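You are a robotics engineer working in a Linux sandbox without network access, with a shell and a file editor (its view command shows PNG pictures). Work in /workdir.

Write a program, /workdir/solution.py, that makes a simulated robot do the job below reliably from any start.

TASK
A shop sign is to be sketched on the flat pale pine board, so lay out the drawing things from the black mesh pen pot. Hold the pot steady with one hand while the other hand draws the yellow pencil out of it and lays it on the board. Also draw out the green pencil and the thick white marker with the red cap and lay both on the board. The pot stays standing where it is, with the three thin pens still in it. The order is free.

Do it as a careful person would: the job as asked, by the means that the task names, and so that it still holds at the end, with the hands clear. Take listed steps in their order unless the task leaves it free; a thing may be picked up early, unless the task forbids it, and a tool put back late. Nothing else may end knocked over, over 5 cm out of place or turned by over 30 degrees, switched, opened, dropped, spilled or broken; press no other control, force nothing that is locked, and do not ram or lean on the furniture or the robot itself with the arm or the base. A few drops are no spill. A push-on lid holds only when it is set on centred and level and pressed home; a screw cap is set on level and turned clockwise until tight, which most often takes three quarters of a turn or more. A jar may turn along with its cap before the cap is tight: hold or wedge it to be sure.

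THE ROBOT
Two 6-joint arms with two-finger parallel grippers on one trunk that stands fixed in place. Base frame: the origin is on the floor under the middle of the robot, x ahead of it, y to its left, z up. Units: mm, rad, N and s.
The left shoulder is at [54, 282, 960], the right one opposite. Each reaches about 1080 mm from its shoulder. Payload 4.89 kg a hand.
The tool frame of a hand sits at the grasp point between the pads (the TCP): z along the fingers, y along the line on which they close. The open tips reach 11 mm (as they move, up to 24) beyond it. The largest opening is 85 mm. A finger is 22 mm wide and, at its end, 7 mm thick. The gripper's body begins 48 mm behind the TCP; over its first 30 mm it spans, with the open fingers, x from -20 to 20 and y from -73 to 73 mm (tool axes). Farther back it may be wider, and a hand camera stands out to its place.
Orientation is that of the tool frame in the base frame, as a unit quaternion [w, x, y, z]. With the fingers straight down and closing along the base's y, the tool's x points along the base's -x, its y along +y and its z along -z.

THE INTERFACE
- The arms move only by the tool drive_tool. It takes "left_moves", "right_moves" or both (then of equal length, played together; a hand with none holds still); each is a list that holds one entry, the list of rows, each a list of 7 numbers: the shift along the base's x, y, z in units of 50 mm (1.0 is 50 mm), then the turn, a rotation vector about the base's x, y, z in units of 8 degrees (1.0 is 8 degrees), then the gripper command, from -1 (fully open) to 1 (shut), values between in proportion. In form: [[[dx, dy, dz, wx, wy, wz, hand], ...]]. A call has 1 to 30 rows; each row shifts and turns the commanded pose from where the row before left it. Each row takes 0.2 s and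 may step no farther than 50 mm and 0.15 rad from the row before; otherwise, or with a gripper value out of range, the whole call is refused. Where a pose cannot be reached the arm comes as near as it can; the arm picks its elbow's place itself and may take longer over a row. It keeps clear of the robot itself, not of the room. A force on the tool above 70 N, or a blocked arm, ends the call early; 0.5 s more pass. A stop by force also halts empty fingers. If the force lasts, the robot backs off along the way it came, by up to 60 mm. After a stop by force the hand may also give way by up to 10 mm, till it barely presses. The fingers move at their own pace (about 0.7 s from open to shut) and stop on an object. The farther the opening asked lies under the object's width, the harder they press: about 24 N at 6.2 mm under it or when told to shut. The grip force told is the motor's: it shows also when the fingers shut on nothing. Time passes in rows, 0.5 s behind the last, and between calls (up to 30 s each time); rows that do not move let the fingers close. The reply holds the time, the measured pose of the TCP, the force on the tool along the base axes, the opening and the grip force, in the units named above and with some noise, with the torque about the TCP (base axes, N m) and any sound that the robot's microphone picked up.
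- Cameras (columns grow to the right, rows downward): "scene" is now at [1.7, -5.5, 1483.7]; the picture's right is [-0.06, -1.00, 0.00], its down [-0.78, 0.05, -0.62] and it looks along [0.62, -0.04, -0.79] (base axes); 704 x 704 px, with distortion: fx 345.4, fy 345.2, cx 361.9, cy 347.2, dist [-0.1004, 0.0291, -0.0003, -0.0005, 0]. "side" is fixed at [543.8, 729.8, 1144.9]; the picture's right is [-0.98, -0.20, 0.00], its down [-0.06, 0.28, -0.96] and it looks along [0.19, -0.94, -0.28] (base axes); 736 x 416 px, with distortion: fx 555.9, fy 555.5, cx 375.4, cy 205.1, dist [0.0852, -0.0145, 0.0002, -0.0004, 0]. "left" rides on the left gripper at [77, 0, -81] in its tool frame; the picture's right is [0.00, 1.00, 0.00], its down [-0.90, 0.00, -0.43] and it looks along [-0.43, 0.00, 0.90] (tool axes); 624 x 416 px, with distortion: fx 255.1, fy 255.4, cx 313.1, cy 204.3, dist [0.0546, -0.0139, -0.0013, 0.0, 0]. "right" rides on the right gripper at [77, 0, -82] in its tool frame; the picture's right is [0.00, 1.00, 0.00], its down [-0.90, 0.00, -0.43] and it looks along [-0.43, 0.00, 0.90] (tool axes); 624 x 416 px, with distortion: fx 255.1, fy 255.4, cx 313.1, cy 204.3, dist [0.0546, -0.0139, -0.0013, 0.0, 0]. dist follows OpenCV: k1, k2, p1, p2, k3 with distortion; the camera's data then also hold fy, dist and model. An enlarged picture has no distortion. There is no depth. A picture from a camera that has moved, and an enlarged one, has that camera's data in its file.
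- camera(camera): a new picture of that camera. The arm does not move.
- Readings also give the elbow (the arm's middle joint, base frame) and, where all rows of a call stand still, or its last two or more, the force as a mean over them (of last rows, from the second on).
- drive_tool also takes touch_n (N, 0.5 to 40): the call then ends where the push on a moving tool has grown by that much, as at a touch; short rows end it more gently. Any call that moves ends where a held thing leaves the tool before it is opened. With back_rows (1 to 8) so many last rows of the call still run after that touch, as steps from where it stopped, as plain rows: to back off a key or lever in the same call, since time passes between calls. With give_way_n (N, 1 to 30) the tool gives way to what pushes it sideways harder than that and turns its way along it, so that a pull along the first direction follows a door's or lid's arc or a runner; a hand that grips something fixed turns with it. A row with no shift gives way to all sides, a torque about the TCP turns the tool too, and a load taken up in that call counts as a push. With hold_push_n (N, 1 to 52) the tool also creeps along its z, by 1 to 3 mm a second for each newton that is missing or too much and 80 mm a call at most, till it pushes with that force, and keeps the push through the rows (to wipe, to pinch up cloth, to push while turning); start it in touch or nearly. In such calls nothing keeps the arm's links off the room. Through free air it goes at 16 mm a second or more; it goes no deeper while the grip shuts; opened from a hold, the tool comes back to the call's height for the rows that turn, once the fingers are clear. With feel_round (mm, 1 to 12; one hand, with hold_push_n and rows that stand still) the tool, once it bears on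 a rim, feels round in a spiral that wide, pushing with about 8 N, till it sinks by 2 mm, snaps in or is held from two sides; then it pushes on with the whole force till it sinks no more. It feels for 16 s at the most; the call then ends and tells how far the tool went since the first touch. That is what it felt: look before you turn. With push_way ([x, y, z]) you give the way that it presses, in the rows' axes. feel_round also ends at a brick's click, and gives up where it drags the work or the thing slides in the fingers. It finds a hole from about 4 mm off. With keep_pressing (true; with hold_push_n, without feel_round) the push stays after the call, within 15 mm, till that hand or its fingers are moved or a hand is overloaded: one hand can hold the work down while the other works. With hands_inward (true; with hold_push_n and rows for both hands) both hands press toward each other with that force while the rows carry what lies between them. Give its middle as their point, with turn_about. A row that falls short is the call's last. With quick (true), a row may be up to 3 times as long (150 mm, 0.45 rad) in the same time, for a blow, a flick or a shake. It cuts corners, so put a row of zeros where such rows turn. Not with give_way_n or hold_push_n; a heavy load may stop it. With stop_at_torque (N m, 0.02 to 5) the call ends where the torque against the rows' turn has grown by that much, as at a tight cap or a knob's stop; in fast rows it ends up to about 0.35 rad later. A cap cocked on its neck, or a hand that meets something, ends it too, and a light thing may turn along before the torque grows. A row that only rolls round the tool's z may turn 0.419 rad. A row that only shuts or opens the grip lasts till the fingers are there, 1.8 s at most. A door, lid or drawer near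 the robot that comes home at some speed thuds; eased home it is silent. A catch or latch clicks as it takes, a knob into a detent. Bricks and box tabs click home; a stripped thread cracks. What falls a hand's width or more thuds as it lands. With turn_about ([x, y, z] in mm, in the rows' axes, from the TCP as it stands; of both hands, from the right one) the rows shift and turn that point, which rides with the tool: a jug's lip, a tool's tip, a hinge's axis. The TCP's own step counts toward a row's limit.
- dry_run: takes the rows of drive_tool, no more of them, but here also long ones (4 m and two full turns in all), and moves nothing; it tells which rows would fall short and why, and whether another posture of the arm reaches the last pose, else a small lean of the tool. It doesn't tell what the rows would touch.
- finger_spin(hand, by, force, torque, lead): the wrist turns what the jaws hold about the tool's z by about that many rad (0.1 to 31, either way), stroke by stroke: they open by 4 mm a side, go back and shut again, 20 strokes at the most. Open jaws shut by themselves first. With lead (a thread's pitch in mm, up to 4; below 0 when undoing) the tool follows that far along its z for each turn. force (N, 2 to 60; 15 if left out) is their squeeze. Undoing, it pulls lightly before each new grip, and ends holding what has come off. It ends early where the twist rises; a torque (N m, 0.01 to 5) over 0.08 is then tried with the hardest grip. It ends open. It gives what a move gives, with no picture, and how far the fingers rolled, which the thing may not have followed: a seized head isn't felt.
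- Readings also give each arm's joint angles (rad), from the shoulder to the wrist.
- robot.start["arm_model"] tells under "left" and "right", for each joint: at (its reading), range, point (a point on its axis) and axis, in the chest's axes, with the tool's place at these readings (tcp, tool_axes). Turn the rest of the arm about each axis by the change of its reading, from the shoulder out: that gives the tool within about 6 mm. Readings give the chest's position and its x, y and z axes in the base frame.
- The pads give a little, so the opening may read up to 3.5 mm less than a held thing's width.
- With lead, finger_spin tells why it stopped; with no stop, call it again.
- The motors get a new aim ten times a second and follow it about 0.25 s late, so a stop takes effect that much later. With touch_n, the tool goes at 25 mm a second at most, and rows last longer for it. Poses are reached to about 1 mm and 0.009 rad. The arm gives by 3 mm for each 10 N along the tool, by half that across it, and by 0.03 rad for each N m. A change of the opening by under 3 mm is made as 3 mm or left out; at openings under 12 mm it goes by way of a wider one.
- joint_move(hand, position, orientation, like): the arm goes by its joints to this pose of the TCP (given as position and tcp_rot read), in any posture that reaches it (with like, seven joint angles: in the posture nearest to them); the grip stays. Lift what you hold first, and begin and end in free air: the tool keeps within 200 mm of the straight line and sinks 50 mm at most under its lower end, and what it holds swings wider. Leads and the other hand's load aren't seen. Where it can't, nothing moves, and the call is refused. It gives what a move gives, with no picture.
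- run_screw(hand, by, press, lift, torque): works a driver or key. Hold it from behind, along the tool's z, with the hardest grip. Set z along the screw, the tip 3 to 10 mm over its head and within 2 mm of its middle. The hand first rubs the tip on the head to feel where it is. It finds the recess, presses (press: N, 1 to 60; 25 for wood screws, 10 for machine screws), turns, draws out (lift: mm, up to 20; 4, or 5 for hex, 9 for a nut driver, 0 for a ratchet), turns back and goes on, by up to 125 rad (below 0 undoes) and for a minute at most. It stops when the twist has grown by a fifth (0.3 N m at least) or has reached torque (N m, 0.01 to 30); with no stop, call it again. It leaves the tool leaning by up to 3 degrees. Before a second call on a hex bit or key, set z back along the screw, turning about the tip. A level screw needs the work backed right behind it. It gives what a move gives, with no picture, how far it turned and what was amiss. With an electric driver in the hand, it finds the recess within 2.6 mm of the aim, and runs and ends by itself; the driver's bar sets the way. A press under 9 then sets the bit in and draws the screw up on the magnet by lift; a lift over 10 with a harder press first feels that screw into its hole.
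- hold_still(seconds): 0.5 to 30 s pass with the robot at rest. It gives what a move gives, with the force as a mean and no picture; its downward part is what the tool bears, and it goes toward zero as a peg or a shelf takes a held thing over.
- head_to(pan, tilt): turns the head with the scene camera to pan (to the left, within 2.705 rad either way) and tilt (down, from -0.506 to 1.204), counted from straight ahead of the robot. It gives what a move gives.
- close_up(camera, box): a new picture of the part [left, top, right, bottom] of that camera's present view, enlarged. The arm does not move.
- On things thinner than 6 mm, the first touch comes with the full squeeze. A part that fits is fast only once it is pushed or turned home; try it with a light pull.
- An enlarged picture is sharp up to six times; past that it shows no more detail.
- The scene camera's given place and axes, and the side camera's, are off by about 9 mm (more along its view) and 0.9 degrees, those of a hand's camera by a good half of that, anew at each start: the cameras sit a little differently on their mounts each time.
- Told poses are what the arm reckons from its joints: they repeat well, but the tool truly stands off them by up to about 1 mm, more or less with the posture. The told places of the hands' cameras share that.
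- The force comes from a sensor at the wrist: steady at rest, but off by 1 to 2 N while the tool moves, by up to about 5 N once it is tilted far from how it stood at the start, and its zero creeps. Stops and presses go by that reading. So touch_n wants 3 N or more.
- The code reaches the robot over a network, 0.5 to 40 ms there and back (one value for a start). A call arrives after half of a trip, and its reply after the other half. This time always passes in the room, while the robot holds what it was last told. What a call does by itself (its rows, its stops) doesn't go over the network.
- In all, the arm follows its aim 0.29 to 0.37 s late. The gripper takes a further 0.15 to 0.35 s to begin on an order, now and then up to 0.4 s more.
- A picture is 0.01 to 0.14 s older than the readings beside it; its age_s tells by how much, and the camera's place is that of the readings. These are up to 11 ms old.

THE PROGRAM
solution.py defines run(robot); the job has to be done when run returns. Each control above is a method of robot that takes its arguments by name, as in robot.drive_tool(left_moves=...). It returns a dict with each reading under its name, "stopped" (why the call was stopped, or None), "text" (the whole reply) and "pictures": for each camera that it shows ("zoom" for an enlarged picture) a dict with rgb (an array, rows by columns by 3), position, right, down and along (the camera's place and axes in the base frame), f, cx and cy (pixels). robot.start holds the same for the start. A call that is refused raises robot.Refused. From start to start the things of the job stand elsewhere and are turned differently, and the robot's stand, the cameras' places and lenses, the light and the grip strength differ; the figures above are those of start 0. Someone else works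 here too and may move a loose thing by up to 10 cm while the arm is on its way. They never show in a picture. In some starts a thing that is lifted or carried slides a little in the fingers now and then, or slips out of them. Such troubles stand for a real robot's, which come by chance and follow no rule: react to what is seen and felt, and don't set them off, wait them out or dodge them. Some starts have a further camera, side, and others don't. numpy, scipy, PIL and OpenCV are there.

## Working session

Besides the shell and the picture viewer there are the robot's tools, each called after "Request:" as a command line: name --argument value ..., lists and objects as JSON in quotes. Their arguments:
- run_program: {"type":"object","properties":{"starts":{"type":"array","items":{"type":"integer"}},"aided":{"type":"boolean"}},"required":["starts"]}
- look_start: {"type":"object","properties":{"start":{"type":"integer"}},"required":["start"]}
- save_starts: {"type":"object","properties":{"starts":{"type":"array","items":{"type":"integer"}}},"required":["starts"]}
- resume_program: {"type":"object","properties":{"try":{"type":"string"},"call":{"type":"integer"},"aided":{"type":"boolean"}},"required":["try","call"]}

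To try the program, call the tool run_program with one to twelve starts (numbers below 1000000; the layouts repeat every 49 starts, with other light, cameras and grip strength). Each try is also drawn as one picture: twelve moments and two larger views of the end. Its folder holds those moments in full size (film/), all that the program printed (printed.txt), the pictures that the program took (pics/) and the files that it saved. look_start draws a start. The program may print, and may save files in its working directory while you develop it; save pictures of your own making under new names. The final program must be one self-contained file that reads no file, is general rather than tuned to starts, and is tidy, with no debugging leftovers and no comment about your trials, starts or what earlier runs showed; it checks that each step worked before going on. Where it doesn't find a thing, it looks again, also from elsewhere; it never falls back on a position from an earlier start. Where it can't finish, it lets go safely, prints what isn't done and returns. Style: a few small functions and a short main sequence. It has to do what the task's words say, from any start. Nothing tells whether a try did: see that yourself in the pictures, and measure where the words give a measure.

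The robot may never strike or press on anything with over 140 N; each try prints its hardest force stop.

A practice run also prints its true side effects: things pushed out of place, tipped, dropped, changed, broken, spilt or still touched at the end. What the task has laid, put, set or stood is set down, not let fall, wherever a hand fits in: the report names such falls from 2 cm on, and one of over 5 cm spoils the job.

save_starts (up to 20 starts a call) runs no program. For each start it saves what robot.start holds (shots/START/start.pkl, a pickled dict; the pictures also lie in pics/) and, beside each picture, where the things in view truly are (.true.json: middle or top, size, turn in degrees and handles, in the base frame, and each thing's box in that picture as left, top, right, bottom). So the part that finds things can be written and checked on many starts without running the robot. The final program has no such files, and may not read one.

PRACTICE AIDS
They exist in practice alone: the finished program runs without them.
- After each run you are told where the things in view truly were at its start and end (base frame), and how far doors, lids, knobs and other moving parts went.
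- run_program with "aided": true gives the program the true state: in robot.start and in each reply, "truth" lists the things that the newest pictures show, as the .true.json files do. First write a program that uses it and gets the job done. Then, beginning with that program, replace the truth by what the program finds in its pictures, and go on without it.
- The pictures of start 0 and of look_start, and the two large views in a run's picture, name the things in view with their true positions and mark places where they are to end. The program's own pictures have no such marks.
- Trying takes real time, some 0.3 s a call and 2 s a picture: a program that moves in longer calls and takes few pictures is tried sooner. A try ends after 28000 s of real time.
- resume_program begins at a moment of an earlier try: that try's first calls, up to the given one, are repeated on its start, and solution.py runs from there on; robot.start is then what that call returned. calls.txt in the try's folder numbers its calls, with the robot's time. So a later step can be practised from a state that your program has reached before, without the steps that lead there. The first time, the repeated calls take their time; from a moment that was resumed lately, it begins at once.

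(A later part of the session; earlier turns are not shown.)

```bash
    return refine(score, tries[np.argmax(score(tries, 1.2))], np.array([1.2, 0.7, 1.2, 0.008]))[0]


def corrected(view, error):
    p, R = view["tool"]
    turn, pivot = Rotation.from_rotvec(R @ (error[3] * np.array([-0.55, 0, 0.83]))), p + 11 * R[:, 2]
    axes = {key: turn.apply(view[key]) for key in ("right", "down", "along")}
    return dict(view, position=pivot + turn.apply(view["position"] - pivot) + R @ error[:3], **axes)


def find_back_edge(views, near):
    """The x beyond near at which the table's top gives way to the dark wall."""
    tries = np.arange(near[0], 1300.0)
    edge = grid(tries, near[1] + np.arange(-300, 301, 15.0), [TABLE_Z]).reshape(len(tries), -1, 3)
    fall = sum(contrast(view, blur(view, np.log(view["rgb"][..., 1] + 25.0), 1.5, near), edge, [-6, 0, 0]).mean(-1)
               for view in views)
    return tries[np.argmax(ndimage.gaussian_filter1d(fall, 3))]


def pot_score(view, near, gap):
    """A function that tells how well pots at given places fit the dark foot and rim in a view from above."""
    image = blur(view, light(view), gap / 2, near)
    foot, rim = np.radians(np.arange(-90, 91, 10)), np.radians(np.arange(70, 291, 12.2))
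    heights = np.r_[1.0 + 3 * np.sin(foot) ** 4, POT_HEIGHT - 2.5 * np.sin(rim) ** 2]

    def score(places):
        ray = unit(view["position"] - places - 45 * UP)[:, None]
        out = level(np.arctan2(ray[..., 1], ray[..., 0]) + np.r_[foot, rim])
        edge = places[:, None] + POT_RADIUS * out + heights[:, None] * UP
        return contrast(view, image, edge, gap * unit(np.cross(np.cross(UP, out), ray))).mean(-1)
    return score


def spot_pot(view, middle):
    tries = middle + grid(np.arange(-175, 176, 4.0), np.arange(-500, 501, 4.0), [0.0])
    scores = pot_score(view, middle, 4)(tries)
    return tries[np.argmax(scores)], scores.max()


def find_pot(views, near):
    """The pot's place, its worst fit in any view, and the views shifted so that they agree on it."""
    tries = near + grid(*[np.arange(-50, 51, 2.5)] * 2, [0.0])
    pot = tries[np.argmax(sum(pot_score(view, near, 2.5)(tries) for view in views))]
    planes = np.array([[view["right"], view["down"]] for view in views])
    shifts, fits = zip(*[refine(lambda shift, score=pot_score(view, pot, 1.0): score(pot + shift @ plane), (0, 0), 2.5)
                         for view, plane in zip(views, planes)])
    trust = np.array([1.0, 0.3])
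    mean = np.linalg.lstsq(np.vstack(planes * trust[:, None])[:, :2], np.hstack(shifts * trust), rcond=None)[0]
    views = [dict(view, position=view["position"] + (plane[:, :2] @ mean - shift) @ plane)
             for view, plane, shift in zip(views, planes, shifts)]
    return pot + np.r_[mean, 0], min(fits), views


def pot_again(view, pot, side):
    """The pot's place shifted along side to where a near view shows its flanks, and the fit."""
    image, ray = blur(view, light(view), 0.5, pot), view["position"] - pot
    turn, height = grid([-1, 1], np.linspace(3, POT_HEIGHT - 2, 24)).T
    out = level(np.arctan2(ray[1], ray[0]) + turn * np.arccos(POT_RADIUS / np.hypot(*ray[:2])))
    tries = pot + np.arange(-7, 7.1, 0.25)[:, None] * unit(side * [1, 1, 0])
    fits = contrast(view, image, tries[:, None] + (POT_RADIUS - 1.5) * out + height[:, None] * UP, 2.2 * out)
    fits = np.sort(fits.reshape(len(tries), 2, -1).mean(-1)) @ [0.75, 0.25]
    return tries[np.argmax(fits)], fits.max()


def board_edges(view, near, gap):
    """A function that tells, for boards at given places, how well the view shows each of their four pale sides."""
    image = blur(view, np.log(view["rgb"] + 20.0) @ [-2, 2, 2], gap / 2, np.r_[near[:2], BOARD_Z])
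    outs = np.repeat([[1, 0], [-1, 0], [0, 1], [0, -1]], 8, axis=0)
    edges = (outs + np.tile(np.linspace(-0.85, 0.85, 8), 4)[:, None] * outs[:, ::-1]) * BOARD_SIZE[:2] / 2

    def fits(places):
        axes = board_axes(places[:, 2])
        out, top = outs @ axes, np.insert(places[:, None, :2], 2, BOARD_Z, axis=2) + edges @ axes
        facing = dot(view["position"] - top, out)[..., None] > 0
        return contrast(view, image, top - facing * BOARD_SIZE[2] * UP, -gap * out).reshape(-1, 4, 8).mean(-1)
    return fits


def find_board(view, near, span):
    def score(gap):
        fits = board_edges(view, near, gap)
        return lambda places: np.sort(fits(places)) @ [0.625, 0.125, 0.125, 0.125]
    tries = grid(*[np.arange(c - s, c + s, 14.0) for c, s in zip(near, span)], np.radians(np.arange(0, 180, 10)))
    return refine(score(6), tries[np.argmax(score(14)(tries))], np.array([7, 7, 0.06]))


def board_in_place(view, board):
    """How well the three sides that shut fingers leave in sight fit the board's known place."""
    fits = board_edges(dict(view, rgb=view["rgb"][:270]), board, 6)
    return np.sort(fits(board + grid(*[np.arange(-9, 9.1, 3)] * 2, [-0.04, 0, 0.04])))[:, 1].max()


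def colour_map(view, colour):
    """How much of the colour each pixel has, from 0 to 1."""
    r, g, b = np.moveaxis(cv2.GaussianBlur(view["rgb"].astype(np.float32), (0, 0), 0.7), -1, 0)
    most, least = np.max([r, g, b], 0), np.min([r, g, b], 0)
    tests = {"green": [((g - np.maximum(r, b)) / (g + 20), 0.0, 0.2)],
             "blue": [((b - np.maximum(r, g)) / (b + 20), 0.08, 0.3)],
             "yellow": [((np.minimum(r, g) - b) / (most + 20), 0.3, 0.55)],
             "red": [((r - g - b) / (r + 120), 0.1, 0.45)],
             "pink": [(g / (r + 1), 0.42, 0.52), (g / (r + 1), 0.85, 0.75), (b / (g + 1), 0.68, 0.8), (r, 60, 110)],
             "white": [(least / (most + 1), 0.55, 0.8), (least, 45, 80)],
             "black": [(most, 70, 35)]}
    return np.prod([np.clip((value - none) / (full - none), 0, 1) for value, none, full in tests[colour]], 0)


def ridge_map(view, colour, radius, near):
    """Where the view has a stripe of the colour about as wide as a stick of this radius."""
    shown, pixels = colour_map(view, colour), radius * view["f"] / np.linalg.norm(near - view["position"])
    inner, outer = [cv2.blur(shown, (2 * round(k * pixels) + 1,) * 2) for k in (1.05, 3)]
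    return blur(view, np.maximum(inner - outer, 0) / 0.65, 0.7, near)


def band_points(ends, band):
    return ends[..., :1, :] + np.linspace(*band[1:])[:, None] * unit(ends[..., 1:, :] - ends[..., :1, :])


def stick_score(views, radius, bands, near):
    """A function that tells how well sticks with given ends lie on the stripes of their colours."""
    maps = [(view, ridge_map(view, band[0], radius, near), band) for view in views for band in bands]
    return lambda ends: np.concatenate([sample(view, ridge, band_points(ends, band)) for view, ridge, band in maps], -1).mean(-1)


def find_standing(views, kind, pot):
    """The ends of a thing that stands in the pot, and how plainly its body shows there."""
    score = stick_score(views, kind.radius, kind.bands, pot + POT_HEIGHT * UP)
    line = lambda xy: pot + np.insert(xy.reshape(-1, 2, 2), 2, [POT_FLOOR, POT_HEIGHT], axis=2)
    beyond = lambda xy: np.maximum(np.linalg.norm(xy.reshape(-1, 2, 2), axis=-1) + kind.radius - 37, 0).sum(-1)
    fit = lambda xy: score(line(xy)) - 0.02 * beyond(xy)
    disc = lambda step: [xy for xy in grid(*[np.arange(-36, 37, step)] * 2) if np.hypot(*xy) < 38 - kind.radius]
    tries = np.array([[*a, *b] for a in disc(9.0) for b in disc(3.0)])
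    foot, at_rim = line(refine(fit, tries[np.argmax(fit(tries))], np.array([4, 4, 1.5, 1.5]))[0])[0]
    ends = np.array([foot, foot + kind.length * unit(at_rim - foot)])
    return ends, stick_score(views, kind.radius, [max(kind.bands, key=lambda band: band[3])], at_rim)(ends)


def resting(board, kind, places):
    """The ends of things that lie on the board or the table with their middles and headings at places."""
    line = places[:, None] + np.c_[[-0.5, 0, 0.5]] * kind.length * level(places[:, 2])[:, None]
    on = overhang(board, line).max(-1) < 0
    line[..., 2] = np.where(on | on[:, 1:2], BOARD_Z, TABLE_Z) + kind.radius
    return line[:, ::2]


def find_lying(view, kind, room, near, span):
    """The ends of a thing that lies on the table within span of near, and how well they fit the view."""
    near, (colour, first, last, _) = np.r_[near[:2], BOARD_Z], kind.bands[0]
    maps = [ridge_map(view, colour, kind.radius, near)]
    maps += [1 / 3 + 2 / 3 * blur(view, colour_map(view, band[0]), 1.5, near) for band in kind.bands[1:]]

    def fit(places):
        ends = resting(room.board, kind, places)
        return np.prod([sample(view, shown, band_points(ends, band)).mean(-1) for band, shown in zip(kind.bands, maps)], 0)
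    spots = grid(np.arange(room.back - TABLE_DEPTH - 30, room.back + 10, 2.0), near[1] + np.arange(-span, span, 2.0), [0.0])
    shown = sample(view, maps[0], resting(room.board, kind, spots).mean(1)) * (np.abs(spots[:, 0] - near[0]) < span)
    spots, headings = spots[np.argsort(-shown)[:2400:2]], np.radians(np.arange(0, 360, 4))
    tries = (spots[:, None] + (kind.length - first - last) / 2 * level(headings) + headings[:, None] * UP).reshape(-1, 3)
    best, value = refine(fit, tries[np.argmax(fit(tries))], np.array([4, 4, 0.04]))
    return resting(room.board, kind, best[None])[0], value


def find_again(view, kind, ends, side):
    """The thing's ends shifted along side to where a near view shows it, and the fit."""
    score = stick_score([view], kind.radius, kind.bands, ends[1])
    fit = lambda shifts: score(ends + shifts[..., None] * side)
    tries = grid(*[np.arange(-9, 9.1, 1.0)] * 2)
    best, value = refine(fit, tries[np.argmax(fit(tries))], np.ones(2), rounds=5)
    return ends + best[:, None] * side, value


# Planning

def outside(*gaps):
    """Distance from a block, given how far a point lies beyond each of its faces."""
    gaps = np.stack(np.broadcast_arrays(*gaps))
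    return np.linalg.norm(np.maximum(gaps, 0), axis=0) + np.minimum(gaps.max(0), 0)


def clearance(room, hand, pose, opening, held=None, slack=0.0):
    """For each pose, the least gap to table, wall, trunk, board, easel, pot, things and other arm; -1000 out of reach."""
    centres, radii = arm_balls(hand, pose, opening, held, slack)
    x, y, z = np.moveaxis(centres, -1, 0)
    from_easel = np.hypot(x - room.easel[0], np.maximum(y - room.easel[1], 0))
    gaps = [outside(room.back - TABLE_DEPTH - x, z - TABLE_Z),
            room.back + WALL_GAP - x - np.clip(z - 1080, 0, 70),
            outside(x - 240, z - 960),
            outside(*np.moveaxis(overhang(room.board, centres), -1, 0), z - BOARD_Z),
            outside(from_easel - 200 + 0.35 * (z - TABLE_Z), z - 1150)]
    if room.pot is not None:
        gaps.append(outside(np.hypot(x - room.pot[0], y - room.pot[1]) - POT_RADIUS, z - RIM_Z) - room.keep_out)
    gaps += [line_distance(centres, ends) - KINDS[name].radius for name, ends in room.things.items()]
    for other in room.arms.keys() - {hand}:
        others, sizes = room.arms[other]
        gaps.append((distance.cdist(np.nan_to_num(centres).reshape(-1, 3), others) - sizes - 6).min(-1).reshape(x.shape))
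    return np.nan_to_num((np.min(gaps, 0) - radii).min(-1), nan=-1000)


def route(room, hand, start, goal, opening, held=None):
    """The stops of the first roomy way from start to goal, or None if every way touches something."""
    vias = [[[], [moved(pose, max(1030 - pose.p[2], 50) * UP)], [moved(pose, [-120, 0, 70])]] for pose in (start, goal)]
    ways = [[start, *vias[0][i], *middle, *vias[1][j], goal] for middle in ([], [parked(hand)])
            for i, j in sorted(grid(range(3), range(3)), key=lambda pair: sum(pair ** 2))]
    at_ends = min(clearance(room, hand, pose, opening, held, slack=0.3) for pose in (start, goal))
    gaps = []
    for way in ways:
        paths = [joint_path(hand, a, b, 24) for a, b in zip(way, way[1:])]
        gaps.append(min(clearance(room, hand, path, opening, held, slack=0.3).min() for path in paths))
        if gaps[-1] > min(at_ends - 1, 25):
            break
    return ways[np.argmax(gaps)][1:] if max(gaps) > max(min(at_ends - 3, 2), -500) else None


def view_pose(room, hand, target, heading, elevation, away, opening, held):
    """The free pose nearest to the wanted one from which the hand's camera faces the target, or None."""
    turn, lower, farther = grid(np.arange(-60, 61, 5.0), [0, 8, 16, 24], [0, 40, 80]).T
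    R = tool_axes(heading + turn, elevation - lower + CAMERA_TILT)
    p = target - (away + farther)[:, None] * tool_axes(heading + turn, elevation - lower)[..., 2] - R @ CAMERA
    cost = np.abs(turn) + lower + farther / 8 + 1000 * (clearance(room, hand, Pose(p, R), opening, held) < 22)
    return Pose(p[np.argmin(cost)], R[np.argmin(cost)]) if cost.min() < 1000 else None


def standing_grasps(room, name):
    """Slanting grasps near the top of a thing in the pot: poses, opening, the rise that frees it, and their worth."""
    (foot, top), kind = room.things[name], KINDS[name]
    heading, pitch, depth = grid(np.arange(-110, 111, 7.5), np.arange(16, 59, 6.0), kind.grips).T
    axis, z = unit(top - foot), tool_axes(heading, pitch)[..., 2]
    y = unit(np.cross(axis, z))
    pose = Pose(top - depth[:, None] * axis - 15 * z, np.stack([np.cross(y, z), y, z], -1))
    rise = max([RIM_Z] + [ends[1, 2] for ends in room.without(name).things.values()]) + 30 - foot[2]
    return pose, 2 * kind.radius + 13, rise, 0.08 * depth - 0.04 * np.abs(np.degrees(np.arcsin(-z @ axis)) - 35)


def lying_grasps(room, name):
    """The same for grasps from above on a thing that lies on the table or the board."""
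    (foot, top), kind = room.things[name], KINDS[name]
    way, share, lean, roll = grid([-1, 1], np.linspace(0.15, 0.85, 7), np.arange(-36, 37, 12.0), [-24, -12, 0, 12, 24]).T
    axis, at = unit(top - foot), foot + share[:, None] * (top - foot)
    R = tool_axes(np.degrees(np.arctan2(way * axis[1], way * axis[0])), 90 + lean)
    R = Rotation.from_rotvec(np.radians(roll)[:, None] * axis).as_matrix() @ R
    floor = np.where(overhang(room.board, at).max(-1) < 12, BOARD_Z, TABLE_Z)
    height = np.maximum(floor + 0.5, at[:, 2] - 10) + pad_depth(R, 2 * kind.radius + 4)
    pose = Pose(at + R[..., 2] * ((height - at[:, 2]) / R[:, 2, 2])[:, None], R)
    return pose, 2 * kind.radius + 16, 80.0, -0.05 * np.abs(lean) - 0.2 * np.abs(roll) - 8 * np.abs(share - 0.5)


def grasps(room, hand, name):
    """Grasps on the thing that are in reach and touch nothing else, the best first."""
    pose, opening, rise, worth = (standing_grasps if room.in_pot(name) else lying_grasps)(room, name)
    last = pose if room.in_pot(name) else moved(pose, 6 * UP)
    stages = [(moved(last, ahead=-back), opening) for back in (0, 10, 20, 32, 45, STANDOFF)]
    stages += [(last, 2 * KINDS[name].radius), (moved(pose, rise * UP), opening)]
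    gap = np.min([clearance(room.without(name), hand, *stage) for stage in stages], 0)
    worth = worth + np.minimum(gap, 5) + 0.3 * np.minimum(gap, 12) + 4 * np.minimum(joints_for(hand, pose)[:, 2], 0.6)
    worth -= 6 * sum(np.exp(-8 * np.sum((pose.R - R) ** 2, (1, 2))) for R in room.tried)
    return [Grasp(hand, Pose(pose.p[i], pose.R[i]), opening, rise, worth[i]) for i in np.argsort(-worth) if gap[i] > -2]


def lay_poses(room, hand, name, held):
    """Poses that lay the held thing along the board, foot first and clear of what lies there, the best first."""
    radius, top, rest = KINDS[name].radius, unit(held[1] - held[0]), room.without(name)
    way, skew, across, roll = grid([0, 180], [0, -8, 8, -16, 16], np.arange(-56, 57, 14.0), [0, -12, 12, -24, 24]).T
    flat = level(room.board[2] + np.radians(way + skew))
    sideways = np.cross(UP, flat) * np.cos(np.radians(roll))[:, None] + UP * np.sin(np.radians(roll))[:, None]
    R = frame(unit(flat + 0.055 * UP), sideways) @ frame(top, np.array([0, -np.sign(top[0]), 0])).T
    p = np.r_[room.board[:2], 0] + across[:, None] * board_axes(room.board[2])[1] - R @ held.mean(0)
    p[:, 2] = BOARD_Z + np.maximum(pad_depth(R, 2 * radius + 12) + 1.5, radius - (R[:, 2] @ held.T).min(-1))
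    ends = to_base(Pose(p, R), held)
    spacing = np.min([np.full(len(p), 45.0)] + [line_distance(np.linspace(ends[:, 0], ends[:, 1], 9), other).min(0)
                                                for other in rest.things.values()], 0)
    gap = np.min([clearance(rest, hand, Pose(p + up * UP, R), 2 * radius + 12) for up in (10, 70, ABOVE)], 0)
    fit = (gap > 8) & (spacing > 24) & (overhang(room.board, ends).max((-1, -2)) < -20)
    slot = 0 if name == "marker" else 56
    cost = np.abs(np.abs(across) - slot) / 4 + (np.abs(skew) + np.abs(roll) - spacing) / 2 - np.minimum(gap, 11)
    return [Pose(p[i], R[i]) for i in np.argsort(cost) if fit[i]]


def plan_lay(room, hand, name, start, held):
    """The best lay pose to which there is a way from start, or None."""
    for pose in lay_poses(room, hand, name, held)[:24:3]:
        if route(room.without(name), hand, start, moved(pose, ABOVE * UP), 2 * KINDS[name].radius, held):
            return pose


def plan_grasp(room, hands, name):
    """The best grasp by one of these hands with which the thing can also be laid, or None."""
    for grasp in sorted((g for hand in hands for g in grasps(room, hand, name)[:60:2]), key=lambda g: -g.worth):
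        start, top = moved(grasp.pose, ahead=-STANDOFF), moved(grasp.pose, grasp.rise * UP)
        if (plan_lay(room, grasp.hand, name, top, to_tool(grasp.pose, room.things[name]))
                and route(room, grasp.hand, parked(grasp.hand), start, grasp.opening)):
            return grasp


def plan_hold(room, name):
    """The left hand's grip round the pot and the best grasp that it leaves the right hand, or None for both."""
    options = []
    for heading, pitch in grid(np.arange(-90, 21, 10.0), [13, 19, 26]) if grasps(room, "right", name) else []:
        hold = Pose(room.pot + (110 - 1.77 * pitch) * UP - 5 * level(np.radians(heading)), tool_axes(heading, pitch))
        way_in = [moved(hold, ahead=-back) for back in np.linspace(0, HOLD_STANDOFF, 5)]
        gap = min(clearance(replace(room, pot=None), "left", pose, OPEN) for pose in way_in)
        busy = replace(room, arms={"left": arm_balls("left", hold, 2 * POT_RADIUS)})
        for grasp in grasps(busy, "right", name)[:1] if gap > 2 else []:
            options.append((grasp.worth + min(gap, 7) - abs(heading + 50) / 30 - abs(pitch - 20) / 10, way_in, busy))
    for _, way_in, busy in sorted(options, key=lambda option: -option[0])[:12]:
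        if route(room, "left", parked("left"), way_in[-1], OPEN) and (grasp := plan_grasp(busy, ["right"], name)):
            return way_in[0], grasp
    return None, None


def carried(pose, ends, new_ends):
    """The pose that brings a thing gripped at ends to new_ends with the least turn."""
    turn = Rotation.align_vectors(new_ends[1] - new_ends[0], ends[1] - ends[0])[0].as_matrix()
    return Pose(new_ends[0] + turn @ (pose.p - ends[0]), turn @ pose.R)


def plan_lean(room, name):
    """A grasp by the left hand and the places through which it leans the thing, inside the pot, toward the right arm."""
    ends, kind, rest, options = room.things[name], KINDS[name], room.without(name), []
    toward = np.arctan2(*(ARM_BASE - room.pot)[1::-1])
    upright = room.pot + np.outer([0, kind.length], UP) + POT_FLOOR * UP
    for turn, foot_out in grid(np.radians(np.arange(-60, 61, 7.5)), [20, 10, 0, -10]):
        out = level(toward + turn)
        foot = upright[0] + foot_out * out
        leaning = foot + np.outer([0, kind.length], unit(room.pot + (36 - kind.radius) * out + POT_HEIGHT * UP - foot))
        spacing = min([16.0] + [line_distance(np.linspace(*leaning, 30), other).min() for other in rest.things.values()])
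        for grasp in grasps(replace(room, things={**room.things, name: leaning}), "right", name)[:1]:
            options.append((grasp.worth + spacing + foot_out / 20, leaning))
    found = grasps(room, "left", name)[:200]
    for _, leaning in sorted(options, key=lambda option: -option[0])[:10]:
        places = [ends + 4 * UP, upright + 4 * UP, leaning + 4 * UP, leaning]
        for grasp in found:
            poses = [carried(grasp.pose, ends, place) for place in places]
            poses += [moved(poses[-1], ahead=-back) for back in (20, 40, STANDOFF)]
            if min(clearance(rest, "left", pose, grasp.opening) for pose in poses) > 4:
                return grasp, places
    return None, None


# Moving

class Job:
    """The robot with its last readings, and all that has been learnt and done so far."""

    def __init__(self, robot):
        self.robot, self.state, self.room = robot, robot.start, Room()
        self.opening, self.held = dict.fromkeys(MIRROR, OPEN), dict.fromkeys(MIRROR)
        self.finger_views, self.mount = {hand: [] for hand in MIRROR}, {}
        self.laid, self.failures = set(), 0

    def pose(self, hand):
        turn = Rotation.from_quat(np.roll(self.state[hand + "_tcp_rot"], -1))
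        return Pose(np.array(self.state[hand + "_position"]), turn.as_matrix())

    def gap(self, hand):
        return self.state[hand + "_finger_gap"]

    def to_do(self):
        return [name for name in WANTED if not (name in self.laid and self.room.on_board(name))]

    def doubts(self, fit, least):
        """Whether a check's fit is too poor; the bar sinks when a fresh look has only led back to it."""
        return fit < least - 0.15 * self.failures


def drive(job, hand, steps, **guards):
    """Play the steps with one hand; returns why it was stopped, if it was."""
    rows = np.c_[np.vstack([steps, np.zeros(6)]), np.full(len(steps) + 1, 1 - 2 * job.opening[hand] / OPEN)]
    for first in range(0, len(rows), 30):
        job.state = job.robot.drive_tool(**{hand + "_moves": [rows[first:first + 30].tolist()]}, **guards)
        if job.state["stopped"]:
            note(job, "STOP", hand, job.state["stopped"][:90])  #D
            break
    job.room.arms[hand] = arm_balls(hand, job.pose(hand), job.opening[hand], slack=1.0)
    if job.held[hand] is not None and (job.gap(hand) < 3 or "left the tool" in (job.state["stopped"] or "")):
        job.held[hand] = None
        raise Failed(f"the thing slipped out of the {hand} hand")
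    return job.state["stopped"]


def steps_along(path):
    turns = Rotation.from_matrix(path.R[1:] @ np.swapaxes(path.R[:-1], 1, 2)).as_rotvec()
    return np.c_[np.diff(path.p, axis=0) / 50, turns / np.radians(8)]


def expect_at(job, hand, goal):
    if np.linalg.norm(job.pose(hand).p - goal.p) > 5:
        note(job, "short", job.pose(hand).p - goal.p, job.state["text"][:200])  #D
        raise Failed(f"the {hand} hand did not get where it was sent")


def swing(job, hand, goal):
    """Move the hand by evenly turning joints."""
    start = job.pose(hand)
    count = 40 * np.linalg.norm(steps_along(joint_path(hand, start, goal, 41)).reshape(-1, 3), axis=1).max() / 0.85
    drive(job, hand, steps_along(joint_path(hand, start, goal, int(count) + 2)))
    expect_at(job, hand, goal)


def glide(job, hand, goal, pace=20.0, **guards):
    """Move the hand in a straight line, by at most pace mm a row."""
    whole = steps_along(Pose(*map(np.array, zip(job.pose(hand), goal))))
    count = int(max(np.linalg.norm(whole[0, :3]) * 50 / pace, np.linalg.norm(whole[0, 3:]) * 2)) + 1
    return drive(job, hand, np.repeat(whole / count, count, 0), **guards)


def travel(job, room, hand, goal):
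    stops = route(room, hand, job.pose(hand), goal, job.opening[hand], job.held[hand])
    if stops is None:
        raise Failed(f"the {hand} arm has no free way")
    for stop in stops:
        swing(job, hand, stop)


def set_fingers(job, hand, opening):
    job.opening[hand], job.held[hand] = opening, None
    drive(job, hand, np.zeros((4, 6)))


def park(job, room, hand):
    travel(job, room, hand, parked(hand))
    if job.opening[hand] < OPEN:
        set_fingers(job, hand, OPEN)


def withdraw(job, hand):
    """Set down what the hand still holds, let go, back off along the fingers and park."""
    if np.linalg.norm(job.pose(hand).p - parked(hand).p) < 10:
        return
    if job.held[hand] is not None:
        glide(job, hand, moved(job.pose(hand), (TABLE_Z - job.pose(hand).p[2]) * UP), 5.0, touch_n=4)
    set_fingers(job, hand, min(job.gap(hand) + 12, OPEN))
    if job.pose(hand).p[2] < 950:
        glide(job, hand, moved(job.pose(hand), ahead=-HOLD_STANDOFF), 10.0)
    park(job, replace(job.room, keep_out=40.0), hand)


# Looking

def picture(job, hand, box=None):
    reply = job.robot.close_up(camera=hand, box=box) if box else job.robot.camera(camera=hand)
    view = dict(reply["pictures"]["zoom" if box else hand], tool=job.pose(hand), hand=hand)
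    keep(job, view, reply)  #D
    if job.gap(hand) > OPEN - 1:
        job.finger_views[hand].append(view)
    return view


def calibrated(job, view):
    return corrected(view, job.mount.get(view["hand"], np.zeros(4)))


def view_from(job, room, hand, target, heading, elevation, away, box):
    """A list of the one picture that the hand takes of the target, empty if it cannot get there."""
    goal = view_pose(room, hand, target, heading, elevation, away, job.opening[hand], job.held[hand])
    if goal is None or not route(room, hand, job.pose(hand), goal, job.opening[hand], job.held[hand]):
        return []
    travel(job, room, hand, goal)
    return [picture(job, hand, box)]


def wide_views(job):
    """Pictures of the whole table, taken as they are needed: the head's first, then each hand's."""
    job.state = job.robot.head_to(pan=0.05, tilt=0.75)
    scene = job.robot.camera(camera="scene")["pictures"]["scene"]
    u, v = map(int, project(scene, np.array([780.0, 70.0, TABLE_Z])))
    reply = job.robot.close_up(camera="scene", box=[u - 190, v - 190, u + 190, v + 190])
    keep(job, reply["pictures"]["zoom"], reply)  #D
    yield reply["pictures"]["zoom"]
    for hand in MIRROR:
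        swing(job, hand, Pose(LOOKOUT * MIRROR[hand], tool_axes(0, 70)))
        view = calibrated(job, picture(job, hand))
        swing(job, hand, parked(hand))
        yield view


def overview(job):
    """Find the table's back edge, the pot and the board roughly."""
    room = job.room
    for view in wide_views(job):
        back = find_back_edge([view], np.array([780.0, 70.0, TABLE_Z]))
        pot, pot_fit = spot_pot(view, np.array([back - TABLE_DEPTH / 2, 100, TABLE_Z]))
        board, board_fit = find_board(view, (back - TABLE_DEPTH / 2, -60), (160, 340))
        note(job, "head", back, pot, pot_fit, board, board_fit)  #D
        if pot_fit > 0.36 and board_fit > 0.4:
            room.back, room.pot, room.board, room.things = back, pot, board, {}
            if room.easel is None:
                room.easel = np.array([back - 120, min(board[1] - 300, -420)])
            return
    raise Failed("the pot or the board is not in sight")


def take_views(job):
    """Pictures of the pot from all round and of the board from above, by both hands."""
    room = job.room
    rough, middle = replace(room, keep_out=70.0, back=room.back - 10), room.pot + 90 * UP
    round_pot = []
    for heading, elevation in ((25, 28), (-20, 50), (-65, 28)):
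        round_pot += view_from(job, rough, "left", middle, heading, elevation, 290, NEAR_BOX)
    park(job, rough, "left")
    for heading, elevation in ((25, 50), (65, 28)):
        round_pot += view_from(job, rough, "right", middle, heading, elevation, 290, NEAR_BOX)
    over_board = view_from(job, rough, "right", np.r_[room.board[:2], BOARD_Z], 10, 70, 300, WIDE_BOX)
    park(job, rough, "right")
    if len(round_pot) < 2 or not over_board:
        raise Failed("the hands cannot see the pot and the board")
    job.mount = {hand: mount_error(views[-8:]) for hand, views in job.finger_views.items() if views}
    return [calibrated(job, view) for view in round_pot], calibrated(job, over_board[0])


def seek(job, name):
    """Search the whole table for a thing that is neither in the pot nor on the board."""
    room = job.room
    for wide in wide_views(job):
        ends, fit = find_lying(wide, KINDS[name], room, (room.back - TABLE_DEPTH / 2, 80), 620)
        note(job, "   wide", name, fit, ends.round())  #D
        hand, middle = "left" if ends[:, 1].mean() > 0 else "right", ends.mean(0)
        views = view_from(job, room, hand, middle, 20 * MIRROR[hand][1], 70, 280, WIDE_BOX) if fit > 0.05 else []
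        park(job, room, hand)
        for view in views:
            ends, fit = find_lying(calibrated(job, view), KINDS[name], room, middle, 120)
            note(job, "   near", name, fit, ends.round())  #D
            if fit > 0.15:
                room.things[name] = ends
                return


def note_lying(room, view, names):
    for name in names:
        ends, fit = find_lying(view, KINDS[name], room, room.board, 150)
        note(JOB[0], "   lying", name, fit, ends.round())  #D
        if fit > 0.15:
            room.things[name] = ends


def survey(job):
    """Find the pot, the board and every thing afresh."""
    room = job.room
    overview(job)
    round_pot, over_board = take_views(job)
    pot, pot_fit, round_pot = find_pot(round_pot, room.pot)
    board, board_fit = find_board(over_board, room.board, (50, 50))
    note(job, "survey", job.mount["left"], job.mount["right"], pot, pot_fit, board, board_fit, len(round_pot))  #D
    if job.doubts(pot_fit, 0.25) or job.doubts(board_fit, 0.45):
        raise Failed("the pot or the board is not where the first look showed it")
    room.back, room.pot, room.board = find_back_edge(round_pot, pot - [30, 0, 0]), pot, board
    for name, kind in KINDS.items():
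        ends, fit = find_standing(round_pot, kind, pot)
        note(job, "  ", name, fit, ends.round())  #D
        if fit > 0.1:
            room.things[name] = ends
    note_lying(room, over_board, [name for name in WANTED if name not in room.things])
    for name in [name for name in WANTED if name not in room.things]:
        seek(job, name)


# The steps of the job

def hold_pot(job, hold):
    """Close the left hand round the pot."""
    travel(job, job.room, "left", moved(hold, ahead=-HOLD_STANDOFF))
    pot, fit = pot_again(calibrated(job, picture(job, "left", WIDE_BOX)), job.room.pot, hold.R[:, 1])
    note(job, "holdpot", fit, (pot - job.room.pot) @ hold.R[:, 1])  #D
    if job.doubts(fit, 0.45):
        raise Failed("the pot is not where it was")
    hold = moved(hold, pot - job.room.pot)
    glide(job, "left", moved(hold, ahead=-STANDOFF))
    glide(job, "left", hold, 5.0, touch_n=6)
    expect_at(job, "left", hold)
    set_fingers(job, "left", 2 * POT_RADIUS - 8)
    note(job, "hold gap", job.gap("left"), job.state["left_grip_force"], job.state["left_contact_force"])  #D
    if job.gap("left") < 2 * POT_RADIUS - 6:
        raise Failed("the fingers did not close on the pot")


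def release_pot(job):
    set_fingers(job, "left", OPEN)
    glide(job, "left", moved(job.pose("left"), ahead=-HOLD_STANDOFF), 10.0)
    park(job, job.room, "left")


def aim(job, name, grasp, pot_held):
    """From just in front of the grasp, check that nothing has moved and centre the fingers on the thing."""
    room, side = job.room, grasp.pose.R[:, 1]
    view, ends = calibrated(job, picture(job, grasp.hand, AHEAD_BOX)), room.things[name]
    seen, fit = find_again(view, KINDS[name], ends, side)
    share = (grasp.pose.p - ends[0]) @ unit(ends[1] - ends[0]) / KINDS[name].length
    shift = np.array([1 - share, share]) @ (seen - ends) @ side * (fit > 0.2)
    note(job, "aim", name, grasp.hand, fit, shift, pot_again(view, room.pot, side)[1] if room.in_pot(name) else "-", pot_held)  #D
    if not room.in_pot(name):
        if job.doubts(fit, 0.2):
            raise Failed(f"the {name} is not where it was")
        return moved(grasp.pose, shift * side)
    if not pot_held and job.doubts(pot_again(view, room.pot, side)[1], 0.38):
        raise Failed("the pot is not where it was")
    return moved(grasp.pose, np.clip(shift, -3, 3) * side)


def take(job, name, grasp, pot_held):
    """Close the fingers on the thing and check that they hold it alone."""
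    hand, width = grasp.hand, 2 * KINDS[name].radius
    job.room.tried.append(grasp.pose.R)
    job.opening[hand] = grasp.opening
    travel(job, job.room, hand, moved(grasp.pose, ahead=-STANDOFF))
    goal = aim(job, name, grasp, pot_held)
    glide(job, hand, moved(goal, ahead=-45))
    glide(job, hand, goal, 5.0, touch_n=6)
    expect_at(job, hand, goal)
    job.laid.discard(name)
    set_fingers(job, hand, 0.0)
    note(job, "gap", job.gap(hand), job.state[hand + "_grip_force"], job.state[hand + "_contact_force"])  #D
    picture(job, hand, AHEAD_BOX)  #D
    if not width - 4.5 < job.gap(hand) < width + 3.5:
        raise Failed(f"the fingers did not close on the {name} alone")
    job.held[hand] = to_tool(grasp.pose, job.room.things.pop(name))


def find_board_again(job, hand):
    """With a thing in the hand, look from higher up for a board that has been moved, and for what lies on it."""
    room = job.room
    for view in view_from(job, room, hand, np.r_[room.board[:2], BOARD_Z] + [120, 0, 0], 0, 62, 470, None):
        view = calibrated(job, dict(view, rgb=view["rgb"][:250]))
        board, fit = find_board(view, room.board, (130, 130))
        note(job, "board again", board, fit)  #D
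        if fit > 0.35:
            room.board = board
            note_lying(room, view, job.laid)


def carry(job, name, hand):
    """Bring the held thing over a free place on the board; returns the pose that lays it there."""
    for least in (0.36, 0.25, -1):
        goal = plan_lay(job.room, hand, name, job.pose(hand), job.held[hand])
        if goal is None:
            raise Failed(f"there is no place for the {name}")
        travel(job, job.room, hand, moved(goal, ABOVE * UP))
        fit = board_in_place(calibrated(job, picture(job, hand)), job.room.board)
        note(job, "board", fit, job.gap(hand))  #D
        if fit > least:
            return goal
        find_board_again(job, hand)


def lay(job, name, hand, goal):
    """Lower the thing until it touches the board, let go and rise."""
    ends = to_base(goal, job.held[hand])
    glide(job, hand, moved(goal, 25 * UP))
    glide(job, hand, goal, 4.0, touch_n=4)
    left = job.pose(hand).p[2] - goal.p[2]
    note(job, "down", left, job.state[hand + "_contact_force"], job.gap(hand))  #D
    if left > 4:
        glide(job, hand, moved(goal, 0.3 * left * unit(goal.p - ends[0])), 2.0, touch_n=6)
        note(job, "down more", job.pose(hand).p[2] - goal.p[2], job.state[hand + "_contact_force"])  #D
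    picture(job, hand)  #D
    set_fingers(job, hand, 2 * KINDS[name].radius + 12)
    job.room.things[name] = ends
    job.laid.add(name)
    glide(job, hand, moved(goal, ABOVE * UP))
    park(job, job.room, hand)


def transfer(job, name, grasp, hold):
    """Move one thing to the board, with the pot held meanwhile if a hold is given."""
    note(job, "plan", name, grasp.hand, grasp.pose.p, grasp.pose.R[:, 2], grasp.worth, hold and hold.R[:, 2])  #D
    if hold:
        hold_pot(job, hold)
    take(job, name, grasp, bool(hold))
    top = moved(job.pose(grasp.hand), grasp.rise * UP)
    glide(job, grasp.hand, top, 10.0)
    expect_at(job, grasp.hand, top)
    lay(job, name, grasp.hand, carry(job, name, grasp.hand))
    if hold:
        release_pot(job)


def lean_over(job, name, grasp, places):
    """Lean a thing that only the left hand reaches to the pot's near side; its foot stays in the pot."""
    ends = job.room.things[name]
    note(job, "lean", grasp.pose.R[:, 2], places[-1])  #D
    take(job, name, grasp, False)
    start = job.pose("left")
    for place in places:
        glide(job, "left", carried(start, ends, place), 4.0, touch_n=6)
    picture(job, "left", AHEAD_BOX)  #D
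    set_fingers(job, "left", grasp.opening)
    job.room.things[name] = places[-1]
    glide(job, "left", moved(job.pose("left"), ahead=-STANDOFF), 10.0)
    park(job, job.room, "left")


def next_step(job):
    """Do the first step that is possible; returns whether there was one.

    The yellow pencil only ever leaves a pot that is held. For the others it is held too where both hands have room."""
    room = job.room
    names = [name for name in job.to_do() if name in room.things]
    for name in sorted(names, key=room.in_pot):
        hold, grasp = plan_hold(room, name) if room.in_pot(name) or name == "yellow pencil" else (None, None)
        if not (name == "yellow pencil" and room.in_pot(name)):
            free = plan_grasp(room, MIRROR, name)
            if free and (not grasp or grasp.worth < free.worth - 2.5):
                hold, grasp = None, free
        if grasp:
            transfer(job, name, grasp, hold)
            return True
    if room.in_pot("yellow pencil"):
        grasp, places = plan_lean(room, "yellow pencil")
        if grasp:
            lean_over(job, "yellow pencil", grasp, places)
            return True
    return False


def clear_hands(job):
    for hand in MIRROR:
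        try:
            withdraw(job, hand)
        except (Failed, job.robot.Refused) as why:
            print(f"The {hand} hand could not be parked: {why}")


def report(job):
    missing = [f"the {name} is not laid on the board" for name in job.to_do()]
    missing += [f"the {name} is not seen in the pot" for name in KINDS if name not in WANTED and not job.room.in_pot(name)]
    print("Not done: " + "; ".join(missing) if missing else "Done: both pencils and the marker lie on the board.")


def run(robot):
    job = Job(robot)
    JOB.append(job)  #D
    for _ in range(14):
        try:
            for hand in MIRROR if job.room.pot is None else ():
                swing(job, hand, parked(hand))
            survey(job)
            if not job.to_do():
                break
            if not next_step(job):
                raise Failed("nothing that is left to do is in reach")
            job.failures, job.room.tried = 0, []
        except (Failed, robot.Refused) as why:
            print("Looking again:", why)
            note(job, "FAILED", why)  #D
            job.failures += 1
            clear_hands(job)
            if job.failures > 4:
                break
    report(job)
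E
cat > debug.py <<'E'


import pickle, sys
LOG, SEEN, JOB = [], {}, []
def note(job, *words):
    print(f"[{job.state['clock']:.0f}]", *[np.round(np.array(w, float), 2).tolist() if isinstance(w, (np.ndarray, float, np.floating)) else w for w in words], file=open("log.txt", "a"))
def keep(job, view, reply):
    f = sys._getframe(1); tag = f.f_code.co_name
    if tag == 'picture': f = f.f_back; tag = f.f_code.co_name
    if tag == 'view_from': f = f.f_back; tag = f.f_code.co_name
    tag += ' ' + str(f.f_locals.get('name', ''))
    for t in reply.get("truth") or []:
        if t["name"] in ("pen pot", "pine board"):
            now = np.r_[t["centre"], t["yaw"]]
            if np.abs(SEEN.setdefault(t["name"], now) - now).max() > 3.5: note(job, "TRUTH MOVED", t["name"], SEEN[t["name"]], now, tag); SEEN[t["name"]] = now
    pic = dict(view, rgb=cv2.imencode('.png', view['rgb'])[1])
    if 'tool' in pic: pic['tool'] = tuple(pic['tool'])
    LOG.append(dict(tag=tag.strip(), pic=pic, truth=reply.get('truth'), clock=job.state['clock']))
_run = run
def run(robot):
    try: _run(robot)
    finally: pickle.dump(LOG, open("views.pkl", "wb"))
E
cat > build.py <<'E'
import sys
L=open('master.py').read().splitlines(True)
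if 'final' in sys.argv: out=''.join(l for l in L if not l.rstrip().endswith('#D'))
else: out=''.join(L)+open('debug.py').read()
open('solution.py','w').write(out)
E
cat > t_plan.py <<'E'
from master import *
from truth import *
import time,sys
np.set_printoptions(suppress=True,precision=2,linewidth=200)
def room_of(s):
    P,S=true_sticks(s);t=truth(s);B=np.r_[t['board']['centre'][:2],np.radians(t['board']['yaw']+90)]
    r=Room(BACK[s],P,B,np.array([BACK[s]-120,min(B[1]-300,-420)]),things=S)
    r.arms={h:arm_balls(h,parked(h),85) for h in MIRROR};return r
def ang(R):
    z=R[:,2];return f'{np.degrees(np.arctan2(z[1],z[0])):.0f}/{np.degrees(np.arcsin(-z[2])):.0f}'
if __name__=='__main__':
  for s in map(int,sys.argv[1:]):
    r=room_of(s).without('green pencil').without('marker');t=time.time();n='yellow pencil'
    g,pl=plan_lean(r,n);print(s,ang(g.pose.R),g.worth,pl[-1]-r.pot,time.time()-t,[ang(carried(g.pose,r.things[n],p).R) for p in pl],[line_distance(np.linspace(*pl[-1],30),e).min().round() for e in r.without(n).things.values()])
    r.things[n]=pl[-1];h,g=plan_hold(r,n);print(ang(h.R),ang(g.pose.R),g.worth,joints_for('right',g.pose),time.time()-t)
E
python3 build.py; python3 t_plan.py 32 42
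```

```text
32 -72/40 12.70836108901441 [[  2.27   9.74   3.  ]
 [-13.55 -57.99 160.31]] 30.604212045669556 ['-72/40', '-73/34', '-60/53', '-60/53'] [np.float64(22.0), np.float64(16.0), np.float64(22.0)]
-50/19 48/22 6.2979346281187585 [0.63 1.56 0.24 2.97 1.38 0.19] 45.3391010761261
42 2/40 12.68277549395735 [[-14.35 -13.93   3.  ]
 [-29.83 -28.94 173.64]] 31.185420751571655 ['2/40', '7/37', '10/31', '10/31'] [np.float64(26.0), np.float64(36.0), np.float64(31.0)]
-50/19 48/28 13.24627344486529 [ 0.6   1.45  0.4   2.92  1.37 -0.12] 44.723891258239746
```

```bash
cd /workdir && ls && wc -l master.py && cat build.py debug.py
```

```text
build.py
debug.py
master.py
old
pics
runs
shots
solution.py
src
start0
t_bd.py
t_cal.py
t_dbg.py
t_fit.py
t_geo.py
t_h2.py
t_hold.py
t_k.py
t_list.py
t_list2.py
t_ov.py
t_plan.py
t_pres.py
t_sc.py
t_wall.py
truth.py
1006 master.py
import sys
L=open('master.py').read().splitlines(True)
if 'final' in sys.argv: out=''.join(l for l in L if not l.rstrip().endswith('#D'))
else: out=''.join(L)+open('debug.py').read()
open('solution.py','w').write(out)


import pickle, sys
LOG, SEEN, JOB = [], {}, []
def note(job, *words):
    print(f"[{job.state['clock']:.0f}]", *[np.round(np.array(w, float), 2).tolist() if isinstance(w, (np.ndarray, float, np.floating)) else w for w in words], file=open("log.txt", "a"))
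def keep(job, view, reply):
    f = sys._getframe(1); tag = f.f_code.co_name
    if tag == 'picture': f = f.f_back; tag = f.f_code.co_name
    if tag == 'view_from': f = f.f_back; tag = f.f_code.co_name
    tag += ' ' + str(f.f_locals.get('name', ''))
    for t in reply.get("truth") or []:
        if t["name"] in ("pen pot", "pine board"):
            now = np.r_[t["centre"], t["yaw"]]
            if np.abs(SEEN.setdefault(t["name"], now) - now).max() > 3.5: note(job, "TRUTH MOVED", t["name"], SEEN[t["name"]], now, tag); SEEN[t["name"]] = now
    pic = dict(view, rgb=cv2.imencode('.png', view['rgb'])[1])
    if 'tool' in pic: pic['tool'] = tuple(pic['tool'])
    LOG.append(dict(tag=tag.strip(), pic=pic, truth=reply.get('truth'), clock=job.state['clock']))
_run = run
def run(robot):
    try: _run(robot)
    finally: pickle.dump(LOG, open("views.pkl", "wb"))
```

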